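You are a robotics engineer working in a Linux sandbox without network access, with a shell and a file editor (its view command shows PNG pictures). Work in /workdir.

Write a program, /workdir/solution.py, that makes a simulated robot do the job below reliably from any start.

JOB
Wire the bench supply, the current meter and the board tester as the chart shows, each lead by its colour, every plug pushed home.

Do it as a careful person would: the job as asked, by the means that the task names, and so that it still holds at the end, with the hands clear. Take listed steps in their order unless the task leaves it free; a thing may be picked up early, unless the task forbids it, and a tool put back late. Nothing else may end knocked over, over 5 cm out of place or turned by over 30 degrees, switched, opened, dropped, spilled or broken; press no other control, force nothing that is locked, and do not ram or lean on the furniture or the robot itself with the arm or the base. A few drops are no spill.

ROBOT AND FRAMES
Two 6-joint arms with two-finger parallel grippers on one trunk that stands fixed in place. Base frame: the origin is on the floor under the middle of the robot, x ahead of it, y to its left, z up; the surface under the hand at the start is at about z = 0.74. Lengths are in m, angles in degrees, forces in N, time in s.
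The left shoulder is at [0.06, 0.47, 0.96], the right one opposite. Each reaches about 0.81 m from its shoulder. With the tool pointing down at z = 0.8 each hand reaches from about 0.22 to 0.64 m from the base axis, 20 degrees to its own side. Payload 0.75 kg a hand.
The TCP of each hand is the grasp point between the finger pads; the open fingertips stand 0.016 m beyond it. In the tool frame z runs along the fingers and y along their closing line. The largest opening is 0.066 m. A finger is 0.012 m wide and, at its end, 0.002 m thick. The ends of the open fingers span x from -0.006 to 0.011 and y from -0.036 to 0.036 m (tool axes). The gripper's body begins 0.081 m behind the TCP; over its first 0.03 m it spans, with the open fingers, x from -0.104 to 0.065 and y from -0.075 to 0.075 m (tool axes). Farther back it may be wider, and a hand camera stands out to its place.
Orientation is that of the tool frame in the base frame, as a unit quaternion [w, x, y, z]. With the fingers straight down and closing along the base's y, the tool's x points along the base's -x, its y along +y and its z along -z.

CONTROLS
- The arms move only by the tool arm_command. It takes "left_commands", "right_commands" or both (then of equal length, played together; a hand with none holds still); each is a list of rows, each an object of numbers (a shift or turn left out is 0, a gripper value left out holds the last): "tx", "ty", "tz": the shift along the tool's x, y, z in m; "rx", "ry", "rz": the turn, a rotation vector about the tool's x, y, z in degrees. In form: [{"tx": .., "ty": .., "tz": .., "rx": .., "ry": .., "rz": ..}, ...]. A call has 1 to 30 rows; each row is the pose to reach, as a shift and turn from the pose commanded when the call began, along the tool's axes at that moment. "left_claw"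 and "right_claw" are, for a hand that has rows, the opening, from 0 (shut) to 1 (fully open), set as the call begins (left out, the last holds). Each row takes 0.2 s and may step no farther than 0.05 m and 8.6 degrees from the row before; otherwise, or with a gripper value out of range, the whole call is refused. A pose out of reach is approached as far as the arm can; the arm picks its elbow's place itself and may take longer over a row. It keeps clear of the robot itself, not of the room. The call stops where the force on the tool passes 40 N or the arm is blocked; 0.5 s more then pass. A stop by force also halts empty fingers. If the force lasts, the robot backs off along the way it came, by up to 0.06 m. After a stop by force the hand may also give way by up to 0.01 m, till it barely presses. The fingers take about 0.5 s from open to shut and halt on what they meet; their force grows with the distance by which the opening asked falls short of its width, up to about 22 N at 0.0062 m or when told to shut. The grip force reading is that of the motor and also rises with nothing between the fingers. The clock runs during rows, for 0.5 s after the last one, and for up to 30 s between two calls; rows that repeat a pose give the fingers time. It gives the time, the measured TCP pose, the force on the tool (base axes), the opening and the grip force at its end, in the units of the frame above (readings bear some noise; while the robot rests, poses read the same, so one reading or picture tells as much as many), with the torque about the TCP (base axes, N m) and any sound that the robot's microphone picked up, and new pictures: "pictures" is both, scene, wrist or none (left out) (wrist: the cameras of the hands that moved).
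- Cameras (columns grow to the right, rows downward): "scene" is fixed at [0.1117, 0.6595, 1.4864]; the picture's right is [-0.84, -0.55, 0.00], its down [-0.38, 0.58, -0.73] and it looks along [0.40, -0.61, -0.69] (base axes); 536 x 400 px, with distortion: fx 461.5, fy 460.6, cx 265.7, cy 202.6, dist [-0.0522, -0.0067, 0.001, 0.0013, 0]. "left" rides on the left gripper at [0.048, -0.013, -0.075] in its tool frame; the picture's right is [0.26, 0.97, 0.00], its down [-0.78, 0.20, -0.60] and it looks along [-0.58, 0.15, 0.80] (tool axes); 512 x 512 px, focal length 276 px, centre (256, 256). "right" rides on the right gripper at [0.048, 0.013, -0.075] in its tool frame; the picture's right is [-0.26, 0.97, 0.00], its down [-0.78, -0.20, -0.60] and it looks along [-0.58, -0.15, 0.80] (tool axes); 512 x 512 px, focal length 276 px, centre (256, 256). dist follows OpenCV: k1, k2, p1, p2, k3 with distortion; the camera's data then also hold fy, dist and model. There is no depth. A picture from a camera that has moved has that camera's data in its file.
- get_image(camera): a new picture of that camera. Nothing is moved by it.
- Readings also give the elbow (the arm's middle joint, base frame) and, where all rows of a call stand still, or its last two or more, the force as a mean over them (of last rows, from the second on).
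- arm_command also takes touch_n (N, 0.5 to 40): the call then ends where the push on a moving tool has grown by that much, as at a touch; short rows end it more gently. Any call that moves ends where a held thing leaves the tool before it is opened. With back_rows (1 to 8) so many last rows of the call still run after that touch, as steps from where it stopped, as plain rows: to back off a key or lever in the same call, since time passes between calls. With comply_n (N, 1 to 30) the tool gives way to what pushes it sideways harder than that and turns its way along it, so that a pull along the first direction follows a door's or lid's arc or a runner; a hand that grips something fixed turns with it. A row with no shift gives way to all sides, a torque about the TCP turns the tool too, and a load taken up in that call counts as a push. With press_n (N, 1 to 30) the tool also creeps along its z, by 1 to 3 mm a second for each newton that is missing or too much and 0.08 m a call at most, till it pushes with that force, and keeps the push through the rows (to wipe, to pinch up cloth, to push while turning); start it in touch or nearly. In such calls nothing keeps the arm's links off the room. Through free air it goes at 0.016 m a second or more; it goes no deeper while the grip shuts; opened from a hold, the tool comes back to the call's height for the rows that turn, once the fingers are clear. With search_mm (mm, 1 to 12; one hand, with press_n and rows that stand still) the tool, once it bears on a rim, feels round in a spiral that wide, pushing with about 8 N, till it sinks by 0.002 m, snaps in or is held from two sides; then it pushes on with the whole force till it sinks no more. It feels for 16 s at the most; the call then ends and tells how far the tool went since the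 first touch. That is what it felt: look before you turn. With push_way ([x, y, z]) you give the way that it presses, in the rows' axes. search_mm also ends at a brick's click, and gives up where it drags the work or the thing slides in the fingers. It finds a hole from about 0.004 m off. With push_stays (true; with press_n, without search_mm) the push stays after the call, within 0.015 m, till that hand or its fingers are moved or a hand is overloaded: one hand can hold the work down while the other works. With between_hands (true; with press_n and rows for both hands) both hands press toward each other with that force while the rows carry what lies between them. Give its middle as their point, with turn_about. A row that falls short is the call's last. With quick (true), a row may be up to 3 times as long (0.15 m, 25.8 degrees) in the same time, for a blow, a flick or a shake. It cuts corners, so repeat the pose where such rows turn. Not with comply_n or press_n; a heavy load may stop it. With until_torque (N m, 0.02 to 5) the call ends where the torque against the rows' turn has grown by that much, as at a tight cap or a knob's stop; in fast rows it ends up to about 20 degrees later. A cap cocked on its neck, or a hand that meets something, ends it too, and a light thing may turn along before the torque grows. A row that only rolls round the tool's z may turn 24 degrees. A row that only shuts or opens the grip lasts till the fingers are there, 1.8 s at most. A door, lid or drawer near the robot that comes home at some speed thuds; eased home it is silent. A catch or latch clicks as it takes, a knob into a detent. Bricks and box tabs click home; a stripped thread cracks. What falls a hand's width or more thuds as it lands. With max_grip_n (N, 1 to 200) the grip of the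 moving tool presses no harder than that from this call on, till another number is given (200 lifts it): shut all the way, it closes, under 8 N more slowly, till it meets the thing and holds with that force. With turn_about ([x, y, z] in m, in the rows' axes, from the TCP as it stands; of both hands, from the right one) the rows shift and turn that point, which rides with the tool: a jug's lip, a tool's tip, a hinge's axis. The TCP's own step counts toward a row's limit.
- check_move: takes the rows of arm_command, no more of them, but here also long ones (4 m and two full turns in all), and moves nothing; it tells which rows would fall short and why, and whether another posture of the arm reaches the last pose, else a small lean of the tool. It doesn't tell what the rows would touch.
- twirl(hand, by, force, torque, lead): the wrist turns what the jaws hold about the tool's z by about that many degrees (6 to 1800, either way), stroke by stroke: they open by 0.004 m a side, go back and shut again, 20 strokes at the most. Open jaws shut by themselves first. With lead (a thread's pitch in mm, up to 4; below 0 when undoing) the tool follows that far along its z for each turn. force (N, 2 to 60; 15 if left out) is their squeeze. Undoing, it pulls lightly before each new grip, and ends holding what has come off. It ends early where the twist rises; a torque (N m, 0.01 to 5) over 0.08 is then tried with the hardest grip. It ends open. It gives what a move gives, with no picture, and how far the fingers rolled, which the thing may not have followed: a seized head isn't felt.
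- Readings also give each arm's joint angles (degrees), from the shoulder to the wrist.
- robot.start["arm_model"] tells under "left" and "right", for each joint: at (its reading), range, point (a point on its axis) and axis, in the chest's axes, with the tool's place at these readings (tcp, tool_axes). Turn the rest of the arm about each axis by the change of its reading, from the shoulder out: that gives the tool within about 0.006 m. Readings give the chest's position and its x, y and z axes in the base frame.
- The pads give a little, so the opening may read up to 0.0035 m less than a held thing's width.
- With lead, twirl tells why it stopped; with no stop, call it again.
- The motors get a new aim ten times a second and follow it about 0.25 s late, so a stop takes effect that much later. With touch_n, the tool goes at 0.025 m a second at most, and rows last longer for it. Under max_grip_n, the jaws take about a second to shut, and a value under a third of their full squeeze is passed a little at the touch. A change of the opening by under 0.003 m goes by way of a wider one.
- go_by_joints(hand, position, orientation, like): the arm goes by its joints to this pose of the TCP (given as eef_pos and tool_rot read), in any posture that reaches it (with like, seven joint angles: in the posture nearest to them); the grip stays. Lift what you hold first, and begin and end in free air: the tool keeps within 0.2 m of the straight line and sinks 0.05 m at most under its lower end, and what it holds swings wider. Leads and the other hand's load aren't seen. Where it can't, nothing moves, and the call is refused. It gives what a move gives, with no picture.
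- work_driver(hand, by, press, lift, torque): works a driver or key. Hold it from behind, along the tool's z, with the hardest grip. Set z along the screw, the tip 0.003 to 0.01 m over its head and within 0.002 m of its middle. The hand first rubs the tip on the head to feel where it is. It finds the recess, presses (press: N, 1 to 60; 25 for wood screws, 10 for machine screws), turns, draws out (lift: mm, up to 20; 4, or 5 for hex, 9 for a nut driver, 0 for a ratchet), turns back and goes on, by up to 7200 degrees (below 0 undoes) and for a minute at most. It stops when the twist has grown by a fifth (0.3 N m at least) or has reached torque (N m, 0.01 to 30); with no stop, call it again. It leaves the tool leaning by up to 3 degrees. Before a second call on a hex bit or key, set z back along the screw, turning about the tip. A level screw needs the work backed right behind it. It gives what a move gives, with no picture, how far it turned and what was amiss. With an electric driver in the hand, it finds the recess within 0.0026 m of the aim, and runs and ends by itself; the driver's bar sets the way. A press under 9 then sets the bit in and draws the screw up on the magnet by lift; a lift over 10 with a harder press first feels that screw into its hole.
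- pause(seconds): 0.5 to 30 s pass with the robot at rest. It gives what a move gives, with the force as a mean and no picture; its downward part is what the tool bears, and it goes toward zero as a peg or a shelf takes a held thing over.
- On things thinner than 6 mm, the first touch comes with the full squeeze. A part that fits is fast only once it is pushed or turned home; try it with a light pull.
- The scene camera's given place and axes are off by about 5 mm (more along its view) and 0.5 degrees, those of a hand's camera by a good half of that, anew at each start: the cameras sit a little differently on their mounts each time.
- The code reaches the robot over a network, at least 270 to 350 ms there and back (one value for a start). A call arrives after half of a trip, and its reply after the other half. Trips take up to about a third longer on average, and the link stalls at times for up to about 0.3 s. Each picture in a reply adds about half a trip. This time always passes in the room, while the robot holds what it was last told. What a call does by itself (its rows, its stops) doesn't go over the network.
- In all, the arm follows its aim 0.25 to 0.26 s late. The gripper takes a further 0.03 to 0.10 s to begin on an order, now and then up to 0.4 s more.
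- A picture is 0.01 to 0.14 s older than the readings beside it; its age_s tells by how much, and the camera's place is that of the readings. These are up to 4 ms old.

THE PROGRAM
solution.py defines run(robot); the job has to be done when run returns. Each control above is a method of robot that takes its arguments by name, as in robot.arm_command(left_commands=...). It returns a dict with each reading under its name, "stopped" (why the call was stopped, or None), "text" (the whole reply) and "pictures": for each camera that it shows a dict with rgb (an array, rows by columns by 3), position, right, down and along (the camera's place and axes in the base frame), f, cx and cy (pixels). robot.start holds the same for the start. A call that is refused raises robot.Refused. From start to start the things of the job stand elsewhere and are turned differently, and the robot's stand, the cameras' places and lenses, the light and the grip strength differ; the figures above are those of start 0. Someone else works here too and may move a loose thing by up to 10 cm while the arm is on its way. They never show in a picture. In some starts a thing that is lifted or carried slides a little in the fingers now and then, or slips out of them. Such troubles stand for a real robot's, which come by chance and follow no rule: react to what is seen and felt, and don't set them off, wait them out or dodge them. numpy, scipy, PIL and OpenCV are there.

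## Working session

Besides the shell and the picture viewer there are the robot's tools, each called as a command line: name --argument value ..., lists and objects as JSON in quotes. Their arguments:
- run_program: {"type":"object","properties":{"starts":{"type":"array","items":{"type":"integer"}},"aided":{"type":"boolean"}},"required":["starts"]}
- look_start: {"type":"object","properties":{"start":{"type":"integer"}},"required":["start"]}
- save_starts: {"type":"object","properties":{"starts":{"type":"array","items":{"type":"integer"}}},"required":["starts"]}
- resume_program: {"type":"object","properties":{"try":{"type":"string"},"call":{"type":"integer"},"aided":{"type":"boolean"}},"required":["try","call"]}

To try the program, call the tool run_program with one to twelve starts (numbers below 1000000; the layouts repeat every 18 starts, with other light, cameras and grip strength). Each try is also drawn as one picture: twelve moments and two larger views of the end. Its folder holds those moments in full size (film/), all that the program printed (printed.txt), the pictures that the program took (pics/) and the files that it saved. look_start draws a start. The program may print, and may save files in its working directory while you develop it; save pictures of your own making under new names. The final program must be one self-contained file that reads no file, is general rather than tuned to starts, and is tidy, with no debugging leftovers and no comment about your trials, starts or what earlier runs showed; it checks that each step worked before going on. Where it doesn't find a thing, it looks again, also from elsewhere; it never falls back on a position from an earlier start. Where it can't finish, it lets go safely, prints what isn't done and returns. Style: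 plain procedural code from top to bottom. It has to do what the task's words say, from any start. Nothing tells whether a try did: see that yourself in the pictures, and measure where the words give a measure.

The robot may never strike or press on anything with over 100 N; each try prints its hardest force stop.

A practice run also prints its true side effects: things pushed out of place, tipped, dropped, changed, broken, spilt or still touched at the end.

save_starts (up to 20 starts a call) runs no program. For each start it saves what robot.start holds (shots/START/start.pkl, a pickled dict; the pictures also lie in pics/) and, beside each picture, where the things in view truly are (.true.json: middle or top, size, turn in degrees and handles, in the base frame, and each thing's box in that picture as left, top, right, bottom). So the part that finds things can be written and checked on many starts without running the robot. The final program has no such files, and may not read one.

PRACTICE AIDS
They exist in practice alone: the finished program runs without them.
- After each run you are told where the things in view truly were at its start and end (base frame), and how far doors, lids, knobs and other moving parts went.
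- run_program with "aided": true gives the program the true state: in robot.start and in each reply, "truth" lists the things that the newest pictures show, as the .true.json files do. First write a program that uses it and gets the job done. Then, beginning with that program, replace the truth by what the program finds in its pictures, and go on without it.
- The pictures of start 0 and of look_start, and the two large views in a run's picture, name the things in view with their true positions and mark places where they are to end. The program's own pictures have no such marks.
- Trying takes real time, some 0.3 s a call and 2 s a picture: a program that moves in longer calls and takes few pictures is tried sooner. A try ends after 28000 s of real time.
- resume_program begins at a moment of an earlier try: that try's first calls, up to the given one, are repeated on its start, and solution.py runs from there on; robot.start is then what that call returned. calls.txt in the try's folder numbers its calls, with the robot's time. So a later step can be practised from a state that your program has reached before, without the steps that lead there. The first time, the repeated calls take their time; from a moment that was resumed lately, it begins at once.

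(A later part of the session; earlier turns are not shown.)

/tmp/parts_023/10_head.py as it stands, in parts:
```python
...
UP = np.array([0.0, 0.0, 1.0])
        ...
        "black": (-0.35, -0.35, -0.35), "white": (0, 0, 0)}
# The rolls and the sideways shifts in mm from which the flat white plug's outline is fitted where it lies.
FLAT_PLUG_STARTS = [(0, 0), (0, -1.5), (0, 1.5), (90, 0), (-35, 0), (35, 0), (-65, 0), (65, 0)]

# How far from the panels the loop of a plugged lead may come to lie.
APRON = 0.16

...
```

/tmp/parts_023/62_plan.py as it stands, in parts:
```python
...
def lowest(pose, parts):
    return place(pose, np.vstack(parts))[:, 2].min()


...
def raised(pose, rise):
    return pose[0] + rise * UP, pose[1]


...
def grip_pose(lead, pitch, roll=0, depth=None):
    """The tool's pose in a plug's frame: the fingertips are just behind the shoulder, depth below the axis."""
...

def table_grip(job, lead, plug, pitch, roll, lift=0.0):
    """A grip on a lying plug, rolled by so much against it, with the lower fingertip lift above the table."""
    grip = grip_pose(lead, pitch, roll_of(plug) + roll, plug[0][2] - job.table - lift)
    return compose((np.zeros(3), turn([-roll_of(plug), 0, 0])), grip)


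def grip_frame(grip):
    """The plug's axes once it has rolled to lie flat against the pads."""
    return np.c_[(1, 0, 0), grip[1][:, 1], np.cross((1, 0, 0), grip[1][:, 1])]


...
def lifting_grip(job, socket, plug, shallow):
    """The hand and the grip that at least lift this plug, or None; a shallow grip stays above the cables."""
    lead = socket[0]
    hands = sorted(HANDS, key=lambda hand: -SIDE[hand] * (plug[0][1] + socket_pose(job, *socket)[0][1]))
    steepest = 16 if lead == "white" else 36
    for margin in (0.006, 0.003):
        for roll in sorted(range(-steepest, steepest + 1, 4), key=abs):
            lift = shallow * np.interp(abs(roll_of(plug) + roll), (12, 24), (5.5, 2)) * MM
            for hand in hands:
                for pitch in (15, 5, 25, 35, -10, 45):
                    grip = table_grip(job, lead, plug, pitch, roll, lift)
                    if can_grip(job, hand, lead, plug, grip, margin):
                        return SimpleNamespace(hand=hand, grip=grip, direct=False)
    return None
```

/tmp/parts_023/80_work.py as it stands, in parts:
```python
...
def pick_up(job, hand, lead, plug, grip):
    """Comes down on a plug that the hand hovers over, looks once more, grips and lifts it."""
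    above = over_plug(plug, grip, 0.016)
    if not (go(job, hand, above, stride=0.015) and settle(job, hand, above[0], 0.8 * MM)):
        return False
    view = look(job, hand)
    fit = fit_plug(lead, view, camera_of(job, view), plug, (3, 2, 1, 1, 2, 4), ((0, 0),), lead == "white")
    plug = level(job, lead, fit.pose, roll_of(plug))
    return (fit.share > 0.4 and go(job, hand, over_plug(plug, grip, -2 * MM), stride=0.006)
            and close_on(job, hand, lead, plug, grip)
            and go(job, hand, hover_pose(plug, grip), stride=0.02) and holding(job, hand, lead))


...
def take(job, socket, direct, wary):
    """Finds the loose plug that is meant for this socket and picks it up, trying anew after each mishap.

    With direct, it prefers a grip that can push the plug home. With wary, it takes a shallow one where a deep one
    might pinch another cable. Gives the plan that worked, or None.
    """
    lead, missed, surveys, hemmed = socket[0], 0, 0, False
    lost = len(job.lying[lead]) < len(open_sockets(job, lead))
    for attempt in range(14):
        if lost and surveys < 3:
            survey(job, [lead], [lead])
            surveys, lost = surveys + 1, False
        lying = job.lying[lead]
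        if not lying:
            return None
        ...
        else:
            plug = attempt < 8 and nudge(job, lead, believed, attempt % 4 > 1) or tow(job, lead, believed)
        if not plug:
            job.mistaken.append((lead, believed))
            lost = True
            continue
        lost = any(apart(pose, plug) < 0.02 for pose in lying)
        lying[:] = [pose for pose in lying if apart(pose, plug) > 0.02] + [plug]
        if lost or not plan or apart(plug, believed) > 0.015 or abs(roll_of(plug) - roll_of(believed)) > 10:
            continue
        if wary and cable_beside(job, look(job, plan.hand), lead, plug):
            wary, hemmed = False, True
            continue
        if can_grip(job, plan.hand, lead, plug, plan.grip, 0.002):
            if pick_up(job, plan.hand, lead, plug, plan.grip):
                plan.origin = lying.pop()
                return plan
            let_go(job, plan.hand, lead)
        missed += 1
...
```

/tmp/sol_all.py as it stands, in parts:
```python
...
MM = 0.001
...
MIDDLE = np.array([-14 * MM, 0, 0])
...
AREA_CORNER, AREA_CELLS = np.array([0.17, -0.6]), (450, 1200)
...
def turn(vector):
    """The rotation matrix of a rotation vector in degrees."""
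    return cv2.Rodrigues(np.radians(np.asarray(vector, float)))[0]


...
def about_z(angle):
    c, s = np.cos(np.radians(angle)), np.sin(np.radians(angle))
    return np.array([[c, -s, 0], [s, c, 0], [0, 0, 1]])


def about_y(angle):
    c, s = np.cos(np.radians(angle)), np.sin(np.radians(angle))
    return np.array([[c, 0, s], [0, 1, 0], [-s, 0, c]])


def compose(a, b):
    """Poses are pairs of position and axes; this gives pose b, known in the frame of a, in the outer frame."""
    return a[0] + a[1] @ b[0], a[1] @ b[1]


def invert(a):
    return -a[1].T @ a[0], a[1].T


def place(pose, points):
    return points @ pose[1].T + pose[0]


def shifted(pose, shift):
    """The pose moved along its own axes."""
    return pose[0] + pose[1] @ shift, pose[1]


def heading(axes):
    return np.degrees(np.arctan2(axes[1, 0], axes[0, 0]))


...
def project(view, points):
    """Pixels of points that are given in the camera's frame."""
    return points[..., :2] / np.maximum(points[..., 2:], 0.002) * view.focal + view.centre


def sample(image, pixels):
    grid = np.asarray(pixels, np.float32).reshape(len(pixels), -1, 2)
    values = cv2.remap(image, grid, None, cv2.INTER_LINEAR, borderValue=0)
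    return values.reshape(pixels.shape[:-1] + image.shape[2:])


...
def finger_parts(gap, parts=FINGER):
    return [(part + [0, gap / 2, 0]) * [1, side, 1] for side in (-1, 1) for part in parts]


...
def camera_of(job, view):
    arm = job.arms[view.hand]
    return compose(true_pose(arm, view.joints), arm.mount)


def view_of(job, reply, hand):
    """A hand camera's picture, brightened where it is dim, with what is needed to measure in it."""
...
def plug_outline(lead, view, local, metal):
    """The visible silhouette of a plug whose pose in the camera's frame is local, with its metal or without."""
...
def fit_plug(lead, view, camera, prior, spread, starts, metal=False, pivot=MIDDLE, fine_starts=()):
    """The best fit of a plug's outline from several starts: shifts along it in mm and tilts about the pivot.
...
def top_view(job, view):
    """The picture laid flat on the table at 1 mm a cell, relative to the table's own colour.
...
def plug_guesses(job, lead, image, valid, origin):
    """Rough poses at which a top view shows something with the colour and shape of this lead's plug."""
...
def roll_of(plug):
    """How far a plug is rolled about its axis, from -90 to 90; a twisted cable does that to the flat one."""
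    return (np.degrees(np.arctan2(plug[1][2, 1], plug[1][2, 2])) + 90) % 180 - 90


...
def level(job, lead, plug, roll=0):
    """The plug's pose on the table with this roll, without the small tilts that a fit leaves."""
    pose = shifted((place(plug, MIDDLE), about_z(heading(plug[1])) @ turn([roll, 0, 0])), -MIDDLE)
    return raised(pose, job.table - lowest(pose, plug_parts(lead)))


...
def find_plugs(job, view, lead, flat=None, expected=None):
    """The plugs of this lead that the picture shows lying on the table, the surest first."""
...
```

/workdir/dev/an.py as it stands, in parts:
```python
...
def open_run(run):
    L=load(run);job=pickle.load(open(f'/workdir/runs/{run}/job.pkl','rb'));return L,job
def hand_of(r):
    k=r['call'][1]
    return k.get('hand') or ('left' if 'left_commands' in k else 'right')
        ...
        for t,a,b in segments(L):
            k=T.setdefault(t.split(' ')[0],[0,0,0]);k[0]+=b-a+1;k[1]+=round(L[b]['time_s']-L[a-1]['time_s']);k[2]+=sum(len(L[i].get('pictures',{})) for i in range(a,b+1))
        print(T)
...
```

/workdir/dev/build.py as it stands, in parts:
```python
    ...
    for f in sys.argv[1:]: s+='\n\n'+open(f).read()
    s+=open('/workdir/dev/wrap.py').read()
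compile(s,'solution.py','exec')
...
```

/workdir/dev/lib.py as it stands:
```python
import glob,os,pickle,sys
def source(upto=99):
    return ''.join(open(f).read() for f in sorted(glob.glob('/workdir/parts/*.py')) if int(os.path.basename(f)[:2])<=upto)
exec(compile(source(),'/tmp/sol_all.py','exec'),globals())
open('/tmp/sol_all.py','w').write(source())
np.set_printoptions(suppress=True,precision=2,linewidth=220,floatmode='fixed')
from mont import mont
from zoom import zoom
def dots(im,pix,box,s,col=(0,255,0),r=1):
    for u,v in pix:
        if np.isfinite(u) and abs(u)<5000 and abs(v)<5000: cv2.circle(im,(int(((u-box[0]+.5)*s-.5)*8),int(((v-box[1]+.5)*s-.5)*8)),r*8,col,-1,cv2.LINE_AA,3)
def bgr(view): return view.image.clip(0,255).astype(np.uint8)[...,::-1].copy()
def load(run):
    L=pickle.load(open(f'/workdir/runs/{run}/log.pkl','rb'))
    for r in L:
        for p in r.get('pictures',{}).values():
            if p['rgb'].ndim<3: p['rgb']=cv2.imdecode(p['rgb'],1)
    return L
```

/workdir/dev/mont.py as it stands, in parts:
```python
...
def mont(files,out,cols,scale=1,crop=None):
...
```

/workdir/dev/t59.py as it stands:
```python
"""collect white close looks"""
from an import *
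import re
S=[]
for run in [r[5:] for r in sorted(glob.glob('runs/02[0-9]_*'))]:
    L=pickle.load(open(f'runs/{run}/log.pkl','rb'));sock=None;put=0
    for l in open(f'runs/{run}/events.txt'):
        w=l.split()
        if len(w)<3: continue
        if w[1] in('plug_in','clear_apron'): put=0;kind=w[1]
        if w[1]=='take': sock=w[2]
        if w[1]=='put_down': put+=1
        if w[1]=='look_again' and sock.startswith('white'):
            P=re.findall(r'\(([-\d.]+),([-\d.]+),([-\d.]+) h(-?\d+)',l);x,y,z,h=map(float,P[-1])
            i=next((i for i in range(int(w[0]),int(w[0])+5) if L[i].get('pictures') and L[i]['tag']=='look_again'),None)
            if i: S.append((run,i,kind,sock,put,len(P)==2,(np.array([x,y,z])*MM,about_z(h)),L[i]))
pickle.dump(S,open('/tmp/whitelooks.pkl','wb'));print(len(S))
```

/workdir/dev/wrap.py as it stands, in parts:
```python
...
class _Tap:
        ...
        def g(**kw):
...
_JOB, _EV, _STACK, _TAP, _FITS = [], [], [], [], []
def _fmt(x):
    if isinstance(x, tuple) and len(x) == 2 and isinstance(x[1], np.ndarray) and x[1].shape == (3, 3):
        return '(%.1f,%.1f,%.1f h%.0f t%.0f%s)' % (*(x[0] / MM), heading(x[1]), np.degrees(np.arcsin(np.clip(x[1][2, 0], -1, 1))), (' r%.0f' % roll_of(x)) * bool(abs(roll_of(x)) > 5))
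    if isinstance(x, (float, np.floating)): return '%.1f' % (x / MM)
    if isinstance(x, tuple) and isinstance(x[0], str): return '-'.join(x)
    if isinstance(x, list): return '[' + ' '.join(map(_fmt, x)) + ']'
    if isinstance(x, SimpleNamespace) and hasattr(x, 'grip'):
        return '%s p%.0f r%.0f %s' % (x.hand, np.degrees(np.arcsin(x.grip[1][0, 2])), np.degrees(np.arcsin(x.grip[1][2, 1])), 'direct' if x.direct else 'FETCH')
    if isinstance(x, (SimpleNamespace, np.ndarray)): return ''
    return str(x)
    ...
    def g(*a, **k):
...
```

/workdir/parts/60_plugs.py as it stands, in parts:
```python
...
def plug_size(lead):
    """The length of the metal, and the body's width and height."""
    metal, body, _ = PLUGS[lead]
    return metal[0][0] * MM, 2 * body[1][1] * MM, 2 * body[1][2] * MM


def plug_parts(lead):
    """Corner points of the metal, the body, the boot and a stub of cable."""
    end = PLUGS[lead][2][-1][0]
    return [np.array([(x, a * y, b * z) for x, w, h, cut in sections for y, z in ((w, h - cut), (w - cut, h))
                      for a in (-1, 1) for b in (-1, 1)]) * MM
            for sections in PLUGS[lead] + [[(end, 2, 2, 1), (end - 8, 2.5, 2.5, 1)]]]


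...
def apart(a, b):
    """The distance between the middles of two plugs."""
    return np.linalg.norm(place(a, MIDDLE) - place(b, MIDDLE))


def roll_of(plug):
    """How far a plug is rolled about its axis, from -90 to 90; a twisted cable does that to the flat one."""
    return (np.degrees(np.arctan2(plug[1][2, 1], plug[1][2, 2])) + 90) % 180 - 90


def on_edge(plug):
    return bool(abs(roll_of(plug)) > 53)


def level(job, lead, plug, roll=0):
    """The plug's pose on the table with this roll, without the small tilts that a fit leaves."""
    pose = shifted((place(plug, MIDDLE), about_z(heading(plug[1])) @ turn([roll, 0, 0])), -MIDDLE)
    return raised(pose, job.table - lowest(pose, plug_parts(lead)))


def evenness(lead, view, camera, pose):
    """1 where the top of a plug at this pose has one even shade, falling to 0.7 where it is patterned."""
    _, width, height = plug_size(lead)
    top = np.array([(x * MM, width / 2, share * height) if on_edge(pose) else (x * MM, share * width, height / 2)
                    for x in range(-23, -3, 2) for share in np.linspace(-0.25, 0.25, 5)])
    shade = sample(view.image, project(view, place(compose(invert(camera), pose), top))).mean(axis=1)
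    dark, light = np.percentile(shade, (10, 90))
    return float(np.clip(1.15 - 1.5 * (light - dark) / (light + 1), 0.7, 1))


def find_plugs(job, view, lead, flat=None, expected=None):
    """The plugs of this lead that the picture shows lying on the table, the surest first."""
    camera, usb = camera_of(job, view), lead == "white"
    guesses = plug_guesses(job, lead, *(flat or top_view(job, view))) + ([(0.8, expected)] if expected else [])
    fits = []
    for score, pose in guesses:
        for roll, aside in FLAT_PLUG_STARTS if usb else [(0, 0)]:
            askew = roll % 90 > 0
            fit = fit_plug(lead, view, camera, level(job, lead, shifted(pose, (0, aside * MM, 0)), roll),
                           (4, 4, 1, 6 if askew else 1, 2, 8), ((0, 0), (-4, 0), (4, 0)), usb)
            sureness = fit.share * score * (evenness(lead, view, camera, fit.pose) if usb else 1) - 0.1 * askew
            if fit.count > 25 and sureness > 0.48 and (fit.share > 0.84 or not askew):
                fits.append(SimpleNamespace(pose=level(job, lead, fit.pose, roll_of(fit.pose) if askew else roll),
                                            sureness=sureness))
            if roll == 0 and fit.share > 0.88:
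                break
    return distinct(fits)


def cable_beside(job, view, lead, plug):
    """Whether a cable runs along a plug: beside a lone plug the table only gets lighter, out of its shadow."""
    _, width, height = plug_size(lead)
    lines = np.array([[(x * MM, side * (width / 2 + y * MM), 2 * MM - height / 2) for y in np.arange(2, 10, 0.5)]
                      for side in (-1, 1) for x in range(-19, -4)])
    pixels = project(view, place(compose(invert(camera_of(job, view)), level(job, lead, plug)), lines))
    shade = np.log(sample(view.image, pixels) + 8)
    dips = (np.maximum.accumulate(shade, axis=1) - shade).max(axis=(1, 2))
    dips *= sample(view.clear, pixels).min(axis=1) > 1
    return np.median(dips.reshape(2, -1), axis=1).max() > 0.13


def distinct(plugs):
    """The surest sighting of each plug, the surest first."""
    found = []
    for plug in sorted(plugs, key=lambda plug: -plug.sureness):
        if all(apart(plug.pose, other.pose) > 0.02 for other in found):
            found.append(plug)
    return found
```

View /workdir/v/a.png

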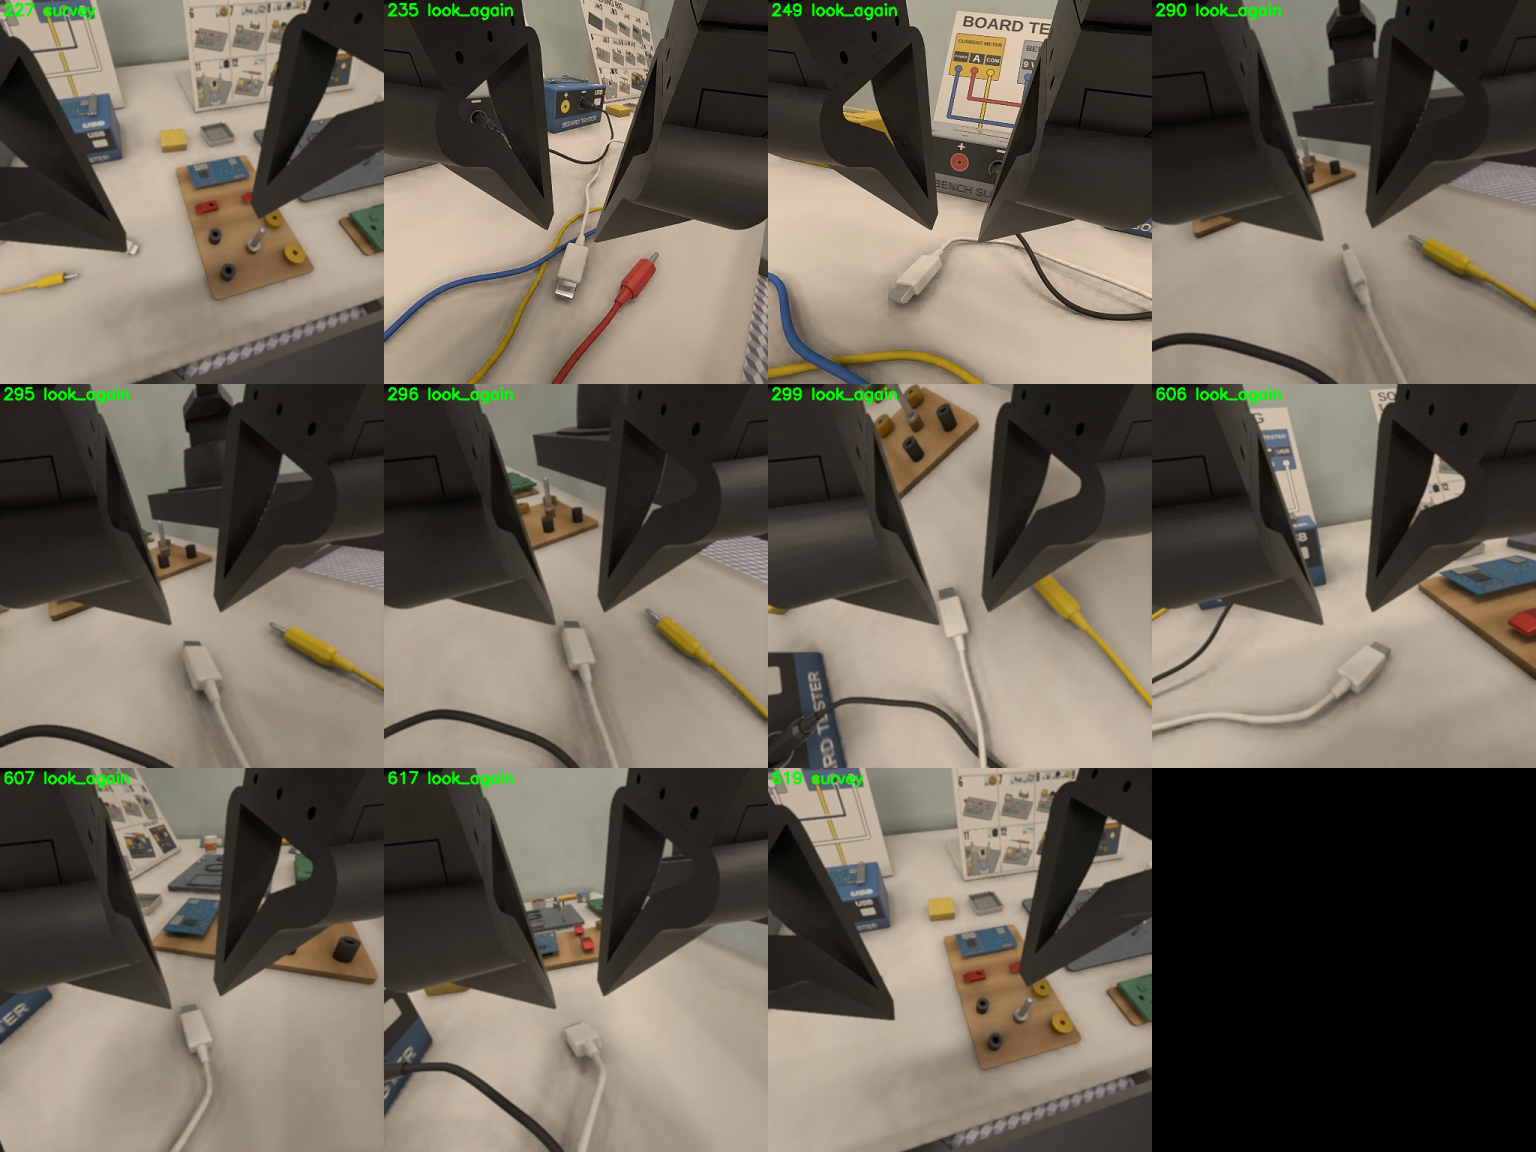

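```bash
cd /workdir; cat > dev/t69.py <<'E'
"""t69.py RUN a b x y: crops round a table point in all pictures"""
from an import *
L,job=open_run(sys.argv[1]);ims=[];P=np.array([float(sys.argv[4]),float(sys.argv[5]),.746])
for i in range(int(sys.argv[2]),int(sys.argv[3])):
    r=L[i]
    if not r.get('pictures'): continue
    vars(job).update(vars(pickle.loads(r['state'])));v=view_of(job,r,hand_of(r));loc=place(invert(camera_of(job,v)),P);c=project(v,loc)
    if loc[2]<0 or sample(v.clear,c[None])[0]<3: continue
    s=v.focal*.045/loc[2];im=cv2.warpAffine(bgr(v),np.array([[110/s,0,110-c[0]*110/s],[0,110/s,110-c[1]*110/s]]),(220,220),flags=cv2.INTER_CUBIC)[::-1,::-1].copy()
    flat=top_view(job,v);G=[(round(s,2),round(heading(g[1]))) for s,g in plug_guesses(job,'white',*flat) if np.linalg.norm(place(g,MIDDLE)-P)<.02]
    F=[(round(f.sureness,2),round(roll_of(f.pose))) for f in find_plugs(job,v,'white',flat) if np.linalg.norm(place(f.pose,MIDDLE)-P)<.02]
    cv2.putText(im,f"{i} {G}",(2,12),0,.4,(0,0,255),1);cv2.putText(im,f"{F}",(2,214),0,.4,(0,0,255),1);ims.append(im)
mont(ims[:21],'v/a.png',7,1)
E
python3 dev/t69.py 023_start125 617 712 0.379 -0.156; ls shots | head -30 | tr '\n' ' '; ls shots/17 shots/17/pics
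```

```text
0 1 10 11 12 13 14 15 16 17 2 3 4 5 6 7 8 9 shots/17:
pics
start.pkl

shots/17/pics:
000_left.json
000_left.png
000_left.true.json
000_right.json
000_right.png
000_right.true.json
000_scene.json
000_scene.png
000_scene.true.json
```

View /workdir/v/a.png

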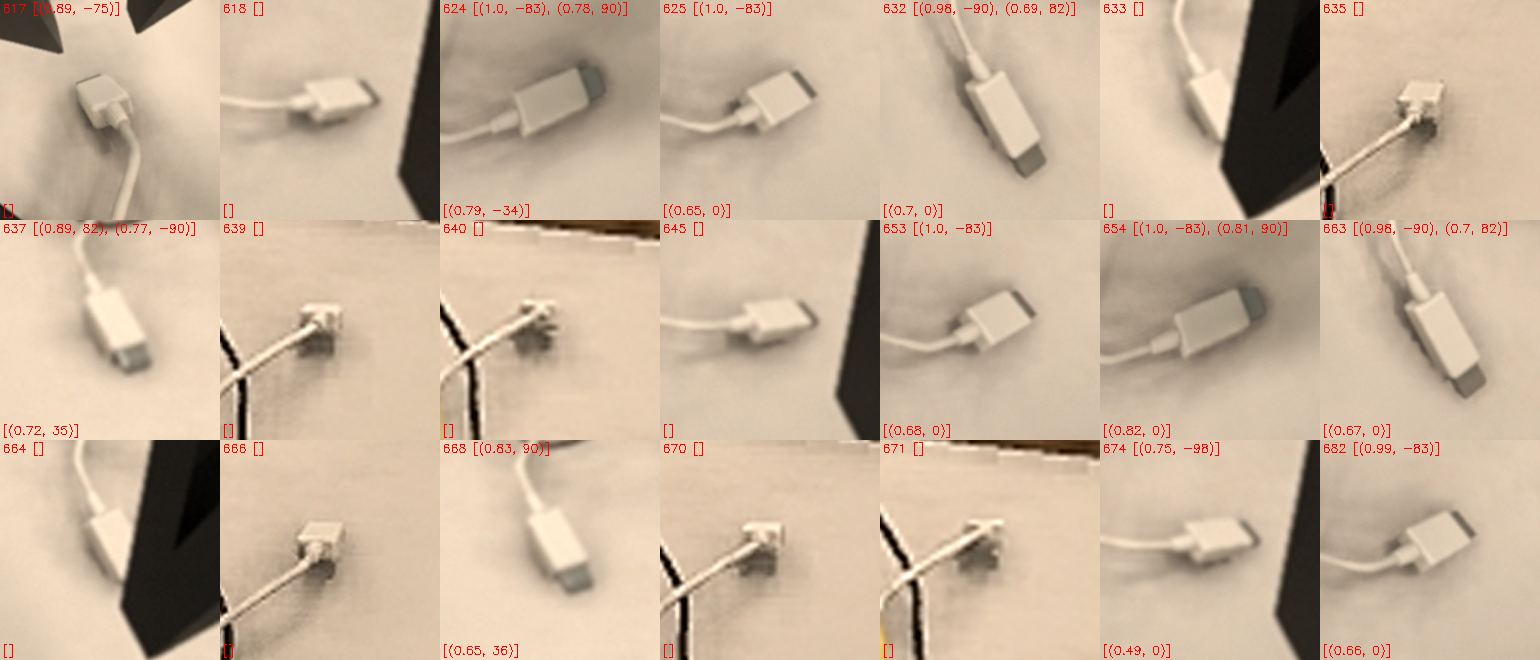

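```bash
cd /workdir; cat > dev/t70.py <<'E'
"""t70.py RUN:a-b ...: mosaic top views of survey pictures"""
from an import *
ims=[]
for a in sys.argv[1:]:
    run,rg=a.split(':');lo,hi=map(int,rg.split('-'));L,job=open_run(run);M=np.zeros(AREA_CELLS+(3,),np.float32);D=np.full(AREA_CELLS,9.)
    for i in range(lo,hi+1):
        r=L[i]
        if not r.get('pictures') or r['tag']!='survey': continue
        vars(job).update(vars(pickle.loads(r['state'])));v=view_of(job,r,hand_of(r));im,valid,o=top_view(job,v);f=int(round((o[1]-AREA_CORNER[1])/MM));c=camera_of(job,v)[0]
        x,y=np.meshgrid(o[0]+np.arange(450)*MM,o[1]+np.arange(800)*MM,indexing='ij');d=np.where(valid,np.hypot(x-c[0],y-c[1]),9)
        m=d<D[:,f:f+800];M[:,f:f+800][m]=im[m];D[:,f:f+800][m]=d[m]
    im=(M[:340,300:1070][::-1,::-1,::-1]*200).clip(0,255).astype(np.uint8).copy();cv2.putText(im,a,(4,20),0,.6,(0,255,0),2);ims.append(im)
mont(ims,'v/a.png',2,1)
E
python3 dev/ev.py 023_start125 20 60 | head -5 | cut -c1-60; python3 dev/t70.py 023_start125:20-46 023_start125:80-100 023_start125:156-161 023_start125:226-234 023_start161:170-174 023_start161:235-245
```

```text
25 survey [black red white blue yellow] -> None  [(375.0,-15
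46 clear_apron blue
46 clear_apron yellow
46   take yellow-tester -> right p15 r0 FETCH
46     lifting_grip  -> right p15 r0 FETCH
```

View /workdir/v/a.png

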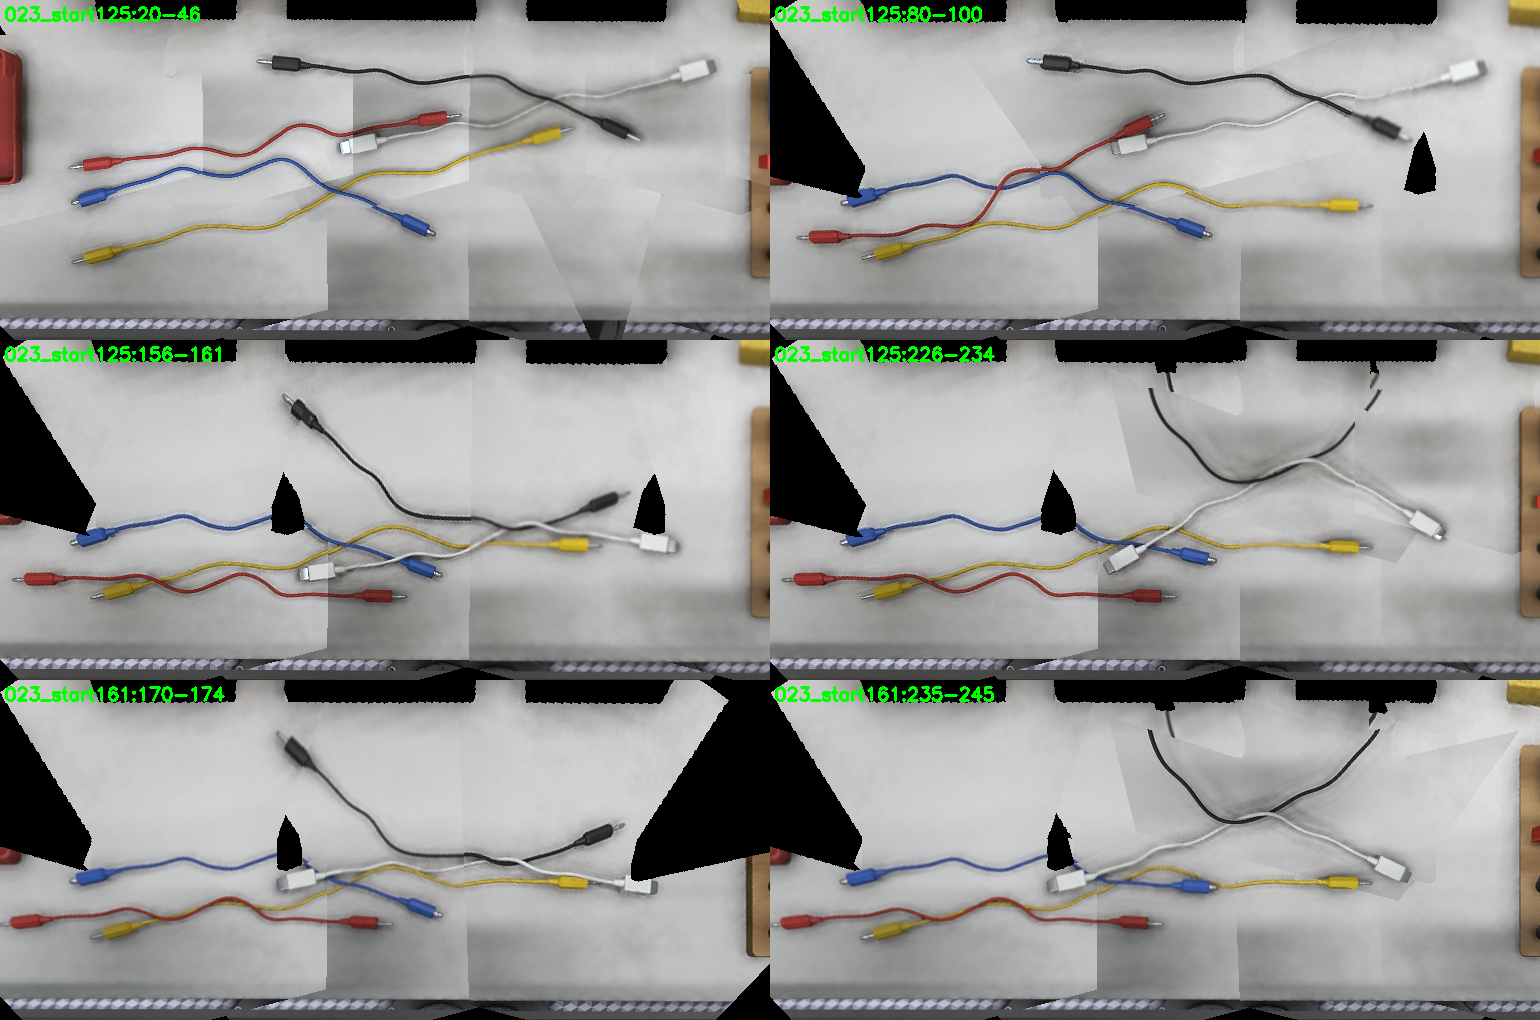

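```bash
cd /workdir; python3 - <<'E'
s=open('dev/t59.py').read()
s=s.replace("""S.append((run,i,kind,sock,put,len(P)==2,(np.array([x,y,z])*MM,about_z(h)),L[i]))""","""S.append((run,i,kind,sock,put,len(P)==2,(np.array([x,y,z])*MM,about_z(h)),L[i]))""")
open('dev/t59.py','w').write(s)
E
python3 dev/t59.py; cat > dev/t71.py <<'E'
"""forward / reversed flat fits"""
from an import *
S=pickle.load(open('/tmp/whitelooks.pkl','rb'))[int(sys.argv[1])::2];out=[]
for run,i,kind,sock,put,seen,pose,r in S:
    if not seen or run in('022_start89','020_start35') and i>400: continue
    job=pickle.loads(r['state']);h=hand_of(r);r['pictures'][h]['rgb']=cv2.imdecode(r['pictures'][h]['rgb'],1);v=view_of(job,r,h);cam=camera_of(job,v)
    rev=shifted((place(pose,MIDDLE),pose[1]@about_z(180)),-MIDDLE)
    f=[max(fit_plug('white',v,cam,level(job,'white',shifted(p,(0,a*MM,0))),(4,4,1,1,2,8),((0,0),(-4,0),(4,0)),True).share for a in(0,-1.5,1.5)) for p in(pose,rev)]
    out.append((run,i,*f))
pickle.dump(out,open(f'/tmp/o{sys.argv[1]}.pkl','wb'))
E
python3 dev/t71.py 0 & python3 dev/t71.py 1; wait; python3 - <<'E'
import pickle,numpy as np
O=sorted(pickle.load(open('/tmp/o0.pkl','rb'))+pickle.load(open('/tmp/o1.pkl','rb')))
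A=np.array([o[2:] for o in O]);print(len(A),np.histogram(A[:,0],[0,.6,.7,.75,.8,.85,.9,2])[0],np.histogram(A[:,1],[0,.6,.7,.75,.8,.85,.9,2])[0])
print(' | '.join('%s %d %.2f %.2f'%(o[0][:3]+o[0][9:],*o[1:]) for o in O if o[3]>o[2]-.08))
E
```

```text
437
293 [  9   7  17  14  20  51 175] [27 96 87 57 20  6  0]
02035 312 0.40 0.44 | 02035 319 0.48 0.48 | 02035 325 0.46 0.47 | 02035 330 0.51 0.49 | 02035 339 0.51 0.53 | 02035 348 0.47 0.48 | 02048 113 0.88 0.81 | 02048 114 0.85 0.83 | 02048 343 0.90 0.85 | 02166 100 0.84 0.79 | 02171 123 0.74 0.72 | 02171 312 0.71 0.66 | 022102 286 0.89 0.81 | 02285 322 0.96 0.88 | 02289 324 0.70 0.68 | 02289 342 0.52 0.49 | 02289 376 0.69 0.69 | 023125 123 0.80 0.76 | 023125 235 0.82 0.83 | 023125 236 0.86 0.89 | 023125 249 0.61 0.54 | 023125 251 0.71 0.71 | 023125 252 0.79 0.76 | 023125 290 0.41 0.41 | 023125 295 0.67 0.66 | 023125 567 0.68 0.66 | 023125 568 0.68 0.60 | 023143 257 0.75 0.70 | 023143 258 0.73 0.68 | 023143 276 0.74 0.66 | 023161 277 0.54 0.51 | 023161 285 0.75 0.72
```

```bash
cd /workdir; cat > dev/t71.py <<'E'
"""forward / reversed flat fits with shades"""
from an import *
S=pickle.load(open('/tmp/whitelooks.pkl','rb'))[int(sys.argv[1])::2];out=[]
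for run,i,kind,sock,put,seen,pose,r in S:
    if not seen or run in('022_start89','020_start35') and i>400: continue
    job=pickle.loads(r['state']);h=hand_of(r);r['pictures'][h]['rgb']=cv2.imdecode(r['pictures'][h]['rgb'],1);v=view_of(job,r,h);cam=camera_of(job,v)
    rev=shifted((place(pose,MIDDLE),pose[1]@about_z(180)),-MIDDLE)
    F=[max((fit_plug('white',v,cam,level(job,'white',shifted(p,(0,a*MM,0))),(4,4,1,1,2,8),((0,0),(-4,0),(4,0)),True) for a in(0,-1.5,1.5)),key=lambda f:f.share) for p in(pose,rev)]
    v.image=v.image.clip(0,255).astype(np.uint8);v.clear=None
    out.append((run,i,v,cam,F))
pickle.dump(out,open(f'/tmp/o{sys.argv[1]}.pkl','wb'))
E
python3 dev/t71.py 0 & python3 dev/t71.py 1; wait; cat > dev/t72.py <<'E'
from an import *
O=sorted(pickle.load(open('/tmp/o0.pkl','rb'))+pickle.load(open('/tmp/o1.pkl','rb')),key=lambda o:o[:2])
def feats(v,cam,pose):
    def sh(P): return np.log(sample(v.image,project(v,place(compose(invert(cam),pose),np.array(P)*MM))).astype(float)+4)
    body=np.median(sh([(x,y,4.3) for x in range(-23,-3,2) for y in(-4,-2,0,2,4)]),axis=0)
    boot=np.abs(sh([(x,y,3) for x in range(-36,-30) for y in(-1,0,1)])-body).max(axis=1)
    metal=np.abs(sh([(x,y,2) for x in range(3,8) for y in(-2,-1,0,1,2)])-body).max(axis=1)
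    return np.median(boot),np.median(metal)
A=np.array([[f.share,*feats(v,cam,f.pose)] for run,i,v,cam,F in O for f in F]).reshape(-1,2,3)
for k in(0,1): print(np.percentile(A[:,k,1],[1,5,25,50,75,95,99]),np.percentile(A[:,k,2],[1,5,25,50,75,95,99]))
D=A[:,:,2]-A[:,:,1];print(np.percentile(D[:,0],[0,1,2,5,10,50]),np.percentile(D[:,1],[50,90,95,98,99,100]))
ims=[]
for k in np.argsort(D[:,0]-D[:,1])[:24]:
    run,i,v,cam,F=O[k];loc=compose(invert(cam),F[0].pose);o=plug_outline('white',v,loc,True);c=project(v,place(loc,MIDDLE)).astype(int);box=(c[0]-55,c[1]-55,c[0]+55,c[1]+55)
    im=cv2.warpAffine(bgr(v),np.array([[2,0,(.5-box[0])*2-.5],[0,2,(.5-box[1])*2-.5]]),(220,220),flags=cv2.INTER_CUBIC);dots(im,project(v,place(loc,o[::4,:3])),box,2);im=im[::-1,::-1].copy()
    cv2.putText(im,f"{run[9:]}:{i} {A[k,0,0]:.2f} {A[k,1,0]:.2f}",(2,14),0,.5,(0,0,255),1);cv2.putText(im,"%.2f %.2f | %.2f %.2f"%(*A[k,0,1:],*A[k,1,1:]),(2,214),0,.5,(0,0,255),1);ims.append(im)
mont(ims,'v/a.png',6,1)
E
python3 dev/t72.py
```

```text
[0.01 0.02 0.04 0.05 0.07 0.16 0.33] [0.04 0.19 0.49 0.58 0.68 0.93 1.19]
[0.06 0.21 0.43 0.53 0.62 0.90 1.02] [0.02 0.03 0.05 0.06 0.09 0.16 0.42]
[-0.83 -0.25 -0.09  0.09  0.31  0.53] [-0.46 -0.22 -0.08  0.15  0.29  0.82]
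```

View /workdir/v/a.png

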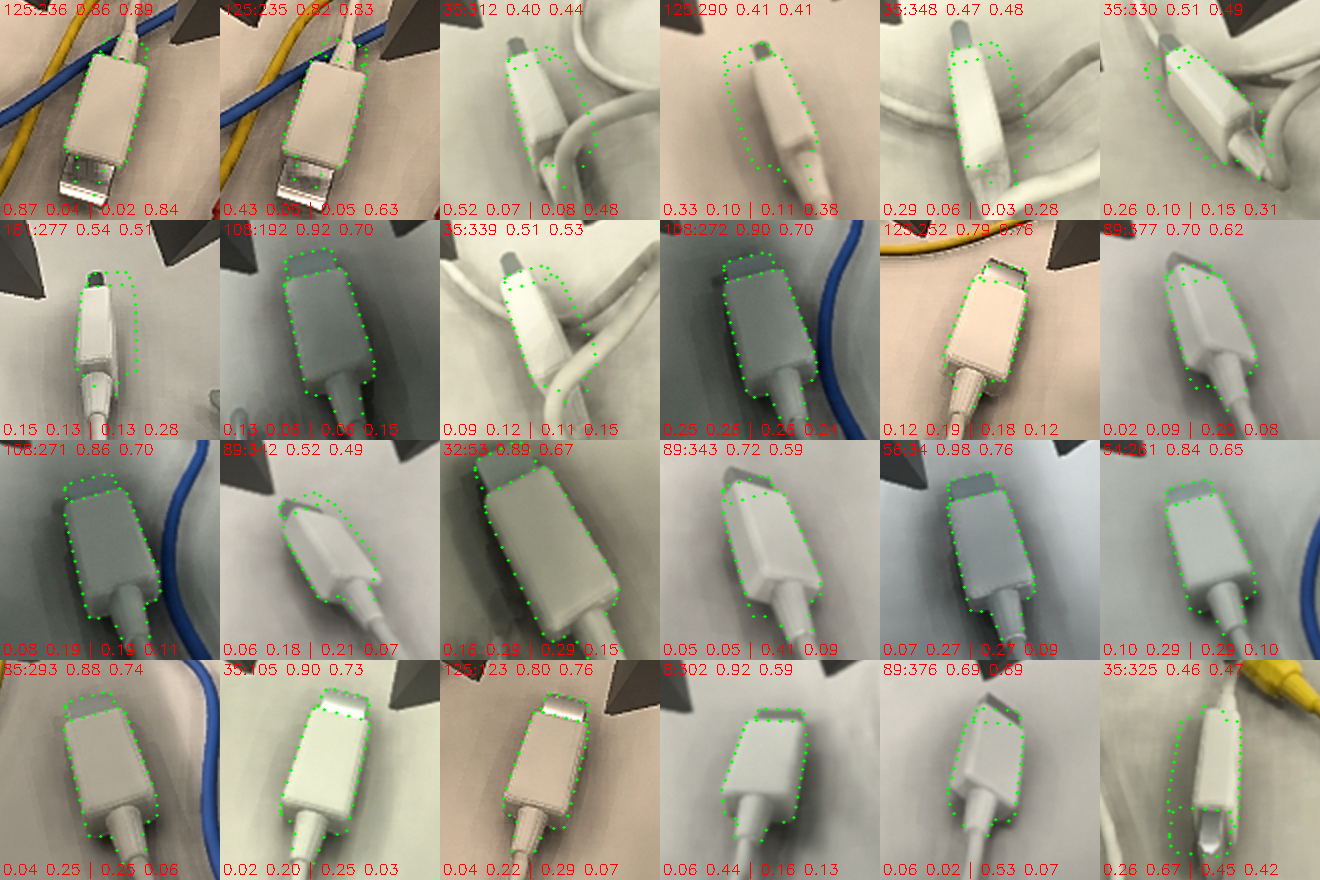

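```bash
cd /workdir; python3 - <<'E'
def sub(f,a,b):
    s=open(f).read();assert s.count(a)==1,(f,a,s.count(a));open(f,'w').write(s.replace(a,b))
def between(f,a,b,new):
    s=open(f).read();i=s.index(a);j=s.index(b,i);open(f,'w').write(s[:i]+new+s[j:])
between('parts/10_head.py','# The rolls and the sideways shifts','\n# How far from the panels','')
f='parts/60_plugs.py'
between(f,'def roll_of(plug):','def cable_beside','''def on_edge(plug):
    """Whether a plug stands on its narrow side, as only the flat one can."""
    return bool(abs(plug[1][2, 1]) > 0.8)


def leans_alike(a, b):
    """Whether two plugs are rolled and tilted much the same, whatever their headings."""
    return bool(a[1][2] @ b[1][2] > np.cos(np.radians(12)))


def resting(job, lead, plug):
    return raised(plug, job.table - lowest(plug, plug_parts(lead)))


def level(job, lead, plug, roll=0, droop=0):
    """A pose on the table with this plug's place and heading; it lies flat unless a roll or a droop is given."""
    axes = about_z(heading(plug[1])) @ about_y(droop) @ turn([roll, 0, 0])
    return resting(job, lead, shifted((place(plug, MIDDLE), axes), -MIDDLE))


def shading(view, camera, pose):
    """Up to 1 where a white plug at this pose has an even top, a boot of that shade, and metal of another one."""
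    def shade(points, rise):
        return sample(view.image, project(view, place(invert(camera), place(pose, np.array(points) * MM) + rise * UP)))

    top = [(x, 0, y / 2) if on_edge(pose) else (x, y, 0) for x in range(-23, -3, 2) for y in range(-4, 5, 2)]
    body = shade(top, plug_size("white")[1 if on_edge(pose) else 2] / 2).mean(axis=1) + 1
    dark, usual, light = np.percentile(body, (10, 50, 90))
    boot, metal = (np.median(np.abs(np.log((shade([(x, y, 0) for x in span for y in (-1, 0, 1)], 2.5 * MM).mean(axis=1)
                                            + 1) / usual))) for span in (range(-36, -30), range(4, 9)))
    return float(np.clip(1.15 - 1.5 * (1 - dark / light), 0.7, 1) * np.clip(1 + 0.8 * (metal - boot), 0.7, 1))


def lying_fits(job, view, lead, guess, thorough):
    """Pairs of fit and pose for a plug on the table near a guessed pose.

    A stiff cable can hold a plug rolled or nose down; with thorough, that is tried where no flat pose fits well.
    """
    camera, usb = camera_of(job, view), lead == "white"
    starts = [(0, 0, 0)] + usb * [(0, 0, -1.5), (0, 0, 1.5), (90, 0, 0)]
    starts += thorough * [(roll, droop, 0) for roll in [0] + usb * [-35, 35, -65, 65] for droop in (3, 16)]
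    fits = []
    for roll, droop, aside in starts:
        prior = level(job, lead, shifted(guess, (0, aside * MM, 0)), roll, droop)
        fit = fit_plug(lead, view, camera, prior, (4, 4, 1, 6 if usb else 1, 5, 8) if droop else (4, 4, 1, 1, 2, 8),
                       ((0, 0), (-4, 0), (4, 0)), usb)
        if fit.count > 25 and (fit.share > 0.8 or not droop):
            fits.append((fit, resting(job, lead, fit.pose) if droop else level(job, lead, fit.pose, roll)))
            if fit.share > 0.92 and not roll:
                break
    return fits


def find_plugs(job, view, lead, flat=None, expected=None):
    """The plugs of this lead that the picture shows lying on the table, the surest first."""
    guesses, found = plug_guesses(job, lead, *(flat or top_view(job, view))), []
    if expected:
        guesses += [(0.8, expected)] + (lead == "white") * [(0.8, compose(expected, (2 * MIDDLE, about_z(180))))]
    for score, guess in guesses:
        for fit, pose in lying_fits(job, view, lead, guess, bool(expected and apart(guess, expected) < 0.04)):
            sureness = fit.share * score * (shading(view, camera_of(job, view), fit.pose) if lead == "white" else 1)
            sureness -= 0 if leans_alike(pose, expected or guess) else 0.08
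            found += [SimpleNamespace(pose=pose, sureness=sureness)] if sureness > 0.48 else []
    return distinct(found)


''')
sub(f,'''    return np.median(dips.reshape(2, -1), axis=1).max() > 0.13''','''    return np.median(dips.reshape(2, -1), axis=1).max() > (0.4 if lead == "white" else 0.13)''')
f='parts/62_plan.py'
between(f,'def table_grip','def grip_frame','''def table_grip(job, lead, plug, pitch, roll, lift=0.0):
    """A grip on a lying plug, its angles counted against the plug, with the lower fingertip lift above the table."""
    grip = grip_pose(lead, pitch, roll)
    upward = grip_frame(grip)[:, 2]
    rise = job.table + lift - lowest(compose(plug, grip), finger_parts(plug_size(lead)[1]))
    return grip[0] + upward * rise / (plug[1][2] @ upward), grip[1]


''')
sub(f,'''            lift = shallow * np.interp(abs(roll_of(plug) + roll), (12, 24), (5.5, 2)) * MM
''','''            slant = np.degrees(np.arcsin(plug[1][2, 1])) + roll
            lift = shallow * np.interp(abs(slant), (12, 24), (5.5, 2)) * MM
''')
f='parts/80_work.py'
sub(f,'''    plug = level(job, lead, fit.pose, roll_of(plug))
''','''    plug = np.r_[fit.pose[0][:2], plug[0][2]], about_z(heading(fit.pose[1]) - heading(plug[1])) @ plug[1]
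''')
sub(f,'''        if lost or not plan or apart(plug, believed) > 0.015 or abs(roll_of(plug) - roll_of(believed)) > 10:
            continue
''','''        askew = not (askew or leans_alike(plug, believed))
        if lost or not plan or askew or on_edge(plug) or not lies_near(plug, believed):
            continue
''')
sub(f,'''lead, missed, surveys, hemmed = socket[0], 0, 0, False''','''lead, missed, surveys, hemmed, askew = socket[0], 0, 0, False, False''')
sub(f,'''not lies_near(plug, believed):''','''apart(plug, believed) > 0.015 or plug[1][:, 0] @ believed[1][:, 0] < 0.5:''')
sub(f,'''        if lost or not plan or askew or on_edge(plug) or apart(plug, believed) > 0.015 or plug[1][:, 0] @ believed[1][:, 0] < 0.5:
''','''        moved = apart(plug, believed) > 0.015 or plug[1][:, 0] @ believed[1][:, 0] < 0.8
        if lost or moved or askew or on_edge(plug) or not plan:
''')
s=open('dev/wrap.py').read().replace("def _fmt(x):","def roll_of(plug): return (np.degrees(np.arctan2(plug[1][2, 1], plug[1][2, 2])) + 90) % 180 - 90\ndef _fmt(x):");open('dev/wrap.py','w').write(s)
s=open('dev/lib.py').read()+"def roll_of(plug): return (np.degrees(np.arctan2(plug[1][2, 1], plug[1][2, 2])) + 90) % 180 - 90\ndef droop_of(p): return -np.degrees(np.arcsin(p[1][2,0]))\n";open('dev/lib.py','w').write(s)
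E
awk 'length>120' parts/*.py; cat > dev/t65.py <<'E'
from an import *
import time
S=pickle.load(open('/tmp/whitelooks.pkl','rb'))[int(sys.argv[1])::2];t0=time.time();n=0;out=[]
for run,i,kind,sock,put,seen,pose,r in S:
    if run in('022_start89','020_start35') and i>560: continue
    job=pickle.loads(r['state']);job.clutter=np.zeros(AREA_CELLS,np.float32);h=hand_of(r);r['pictures'][h]['rgb']=cv2.imdecode(r['pictures'][h]['rgb'],1);v=view_of(job,r,h)
    pose=level(job,'white',pose);found=find_plugs(job,v,'white',expected=pose)
    best=max(found,key=lambda fit:fit.sureness-3*apart(fit.pose,pose),default=None)
    ok=bool(best and apart(best.pose,pose)<.12);n+=1
    if ok!=seen or ok and (not leans_alike(best.pose,pose) or best.pose[1][:,0]@pose[1][:,0]<.8):
        p=best.pose if ok else pose;loc=compose(invert(camera_of(job,v)),p);o=plug_outline('white',v,loc,True);c=project(v,place(loc,MIDDLE)).astype(int);box=(c[0]-50,c[1]-50,c[0]+50,c[1]+50)
        im=cv2.warpAffine(bgr(v),np.array([[1.7,0,(.5-box[0])*1.7-.5],[0,1.7,(.5-box[1])*1.7-.5]]),(170,170),flags=cv2.INTER_CUBIC)
        if ok: dots(im,project(v,place(loc,o[::3,:3])),box,1.7)
        im=im[::-1,::-1].copy();cv2.putText(im,f"{run[1:3]}/{run[9:]}:{i} {'' if seen else 'new'}",(2,14),0,.5,(0,0,255),1)
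        cv2.putText(im,'r%.0f d%.0f s%.2f%s'%(roll_of(p),droop_of(p),best.sureness,' REV'*int(p[1][:,0]@pose[1][:,0]<0)) if ok else 'LOST',(2,164),0,.5,(0,0,255),1);out.append((run,i,im))
print(n,(time.time()-t0)/n);pickle.dump(out,open(f'/tmp/o{sys.argv[1]}.pkl','wb'))
E
cat > dev/t73.py <<'E'
from an import *
O=sorted(pickle.load(open('/tmp/o0.pkl','rb'))+pickle.load(open('/tmp/o1.pkl','rb')),key=lambda o:o[:2]);print(len(O));mont([o[2] for o in O][:81],'v/a.png',9,1)
E
python3 dev/t65.py 0 & python3 dev/t65.py 1; wait; python3 dev/t73.py
```

```text
173 2.125504552973488
175 2.1594696726117815
58
```

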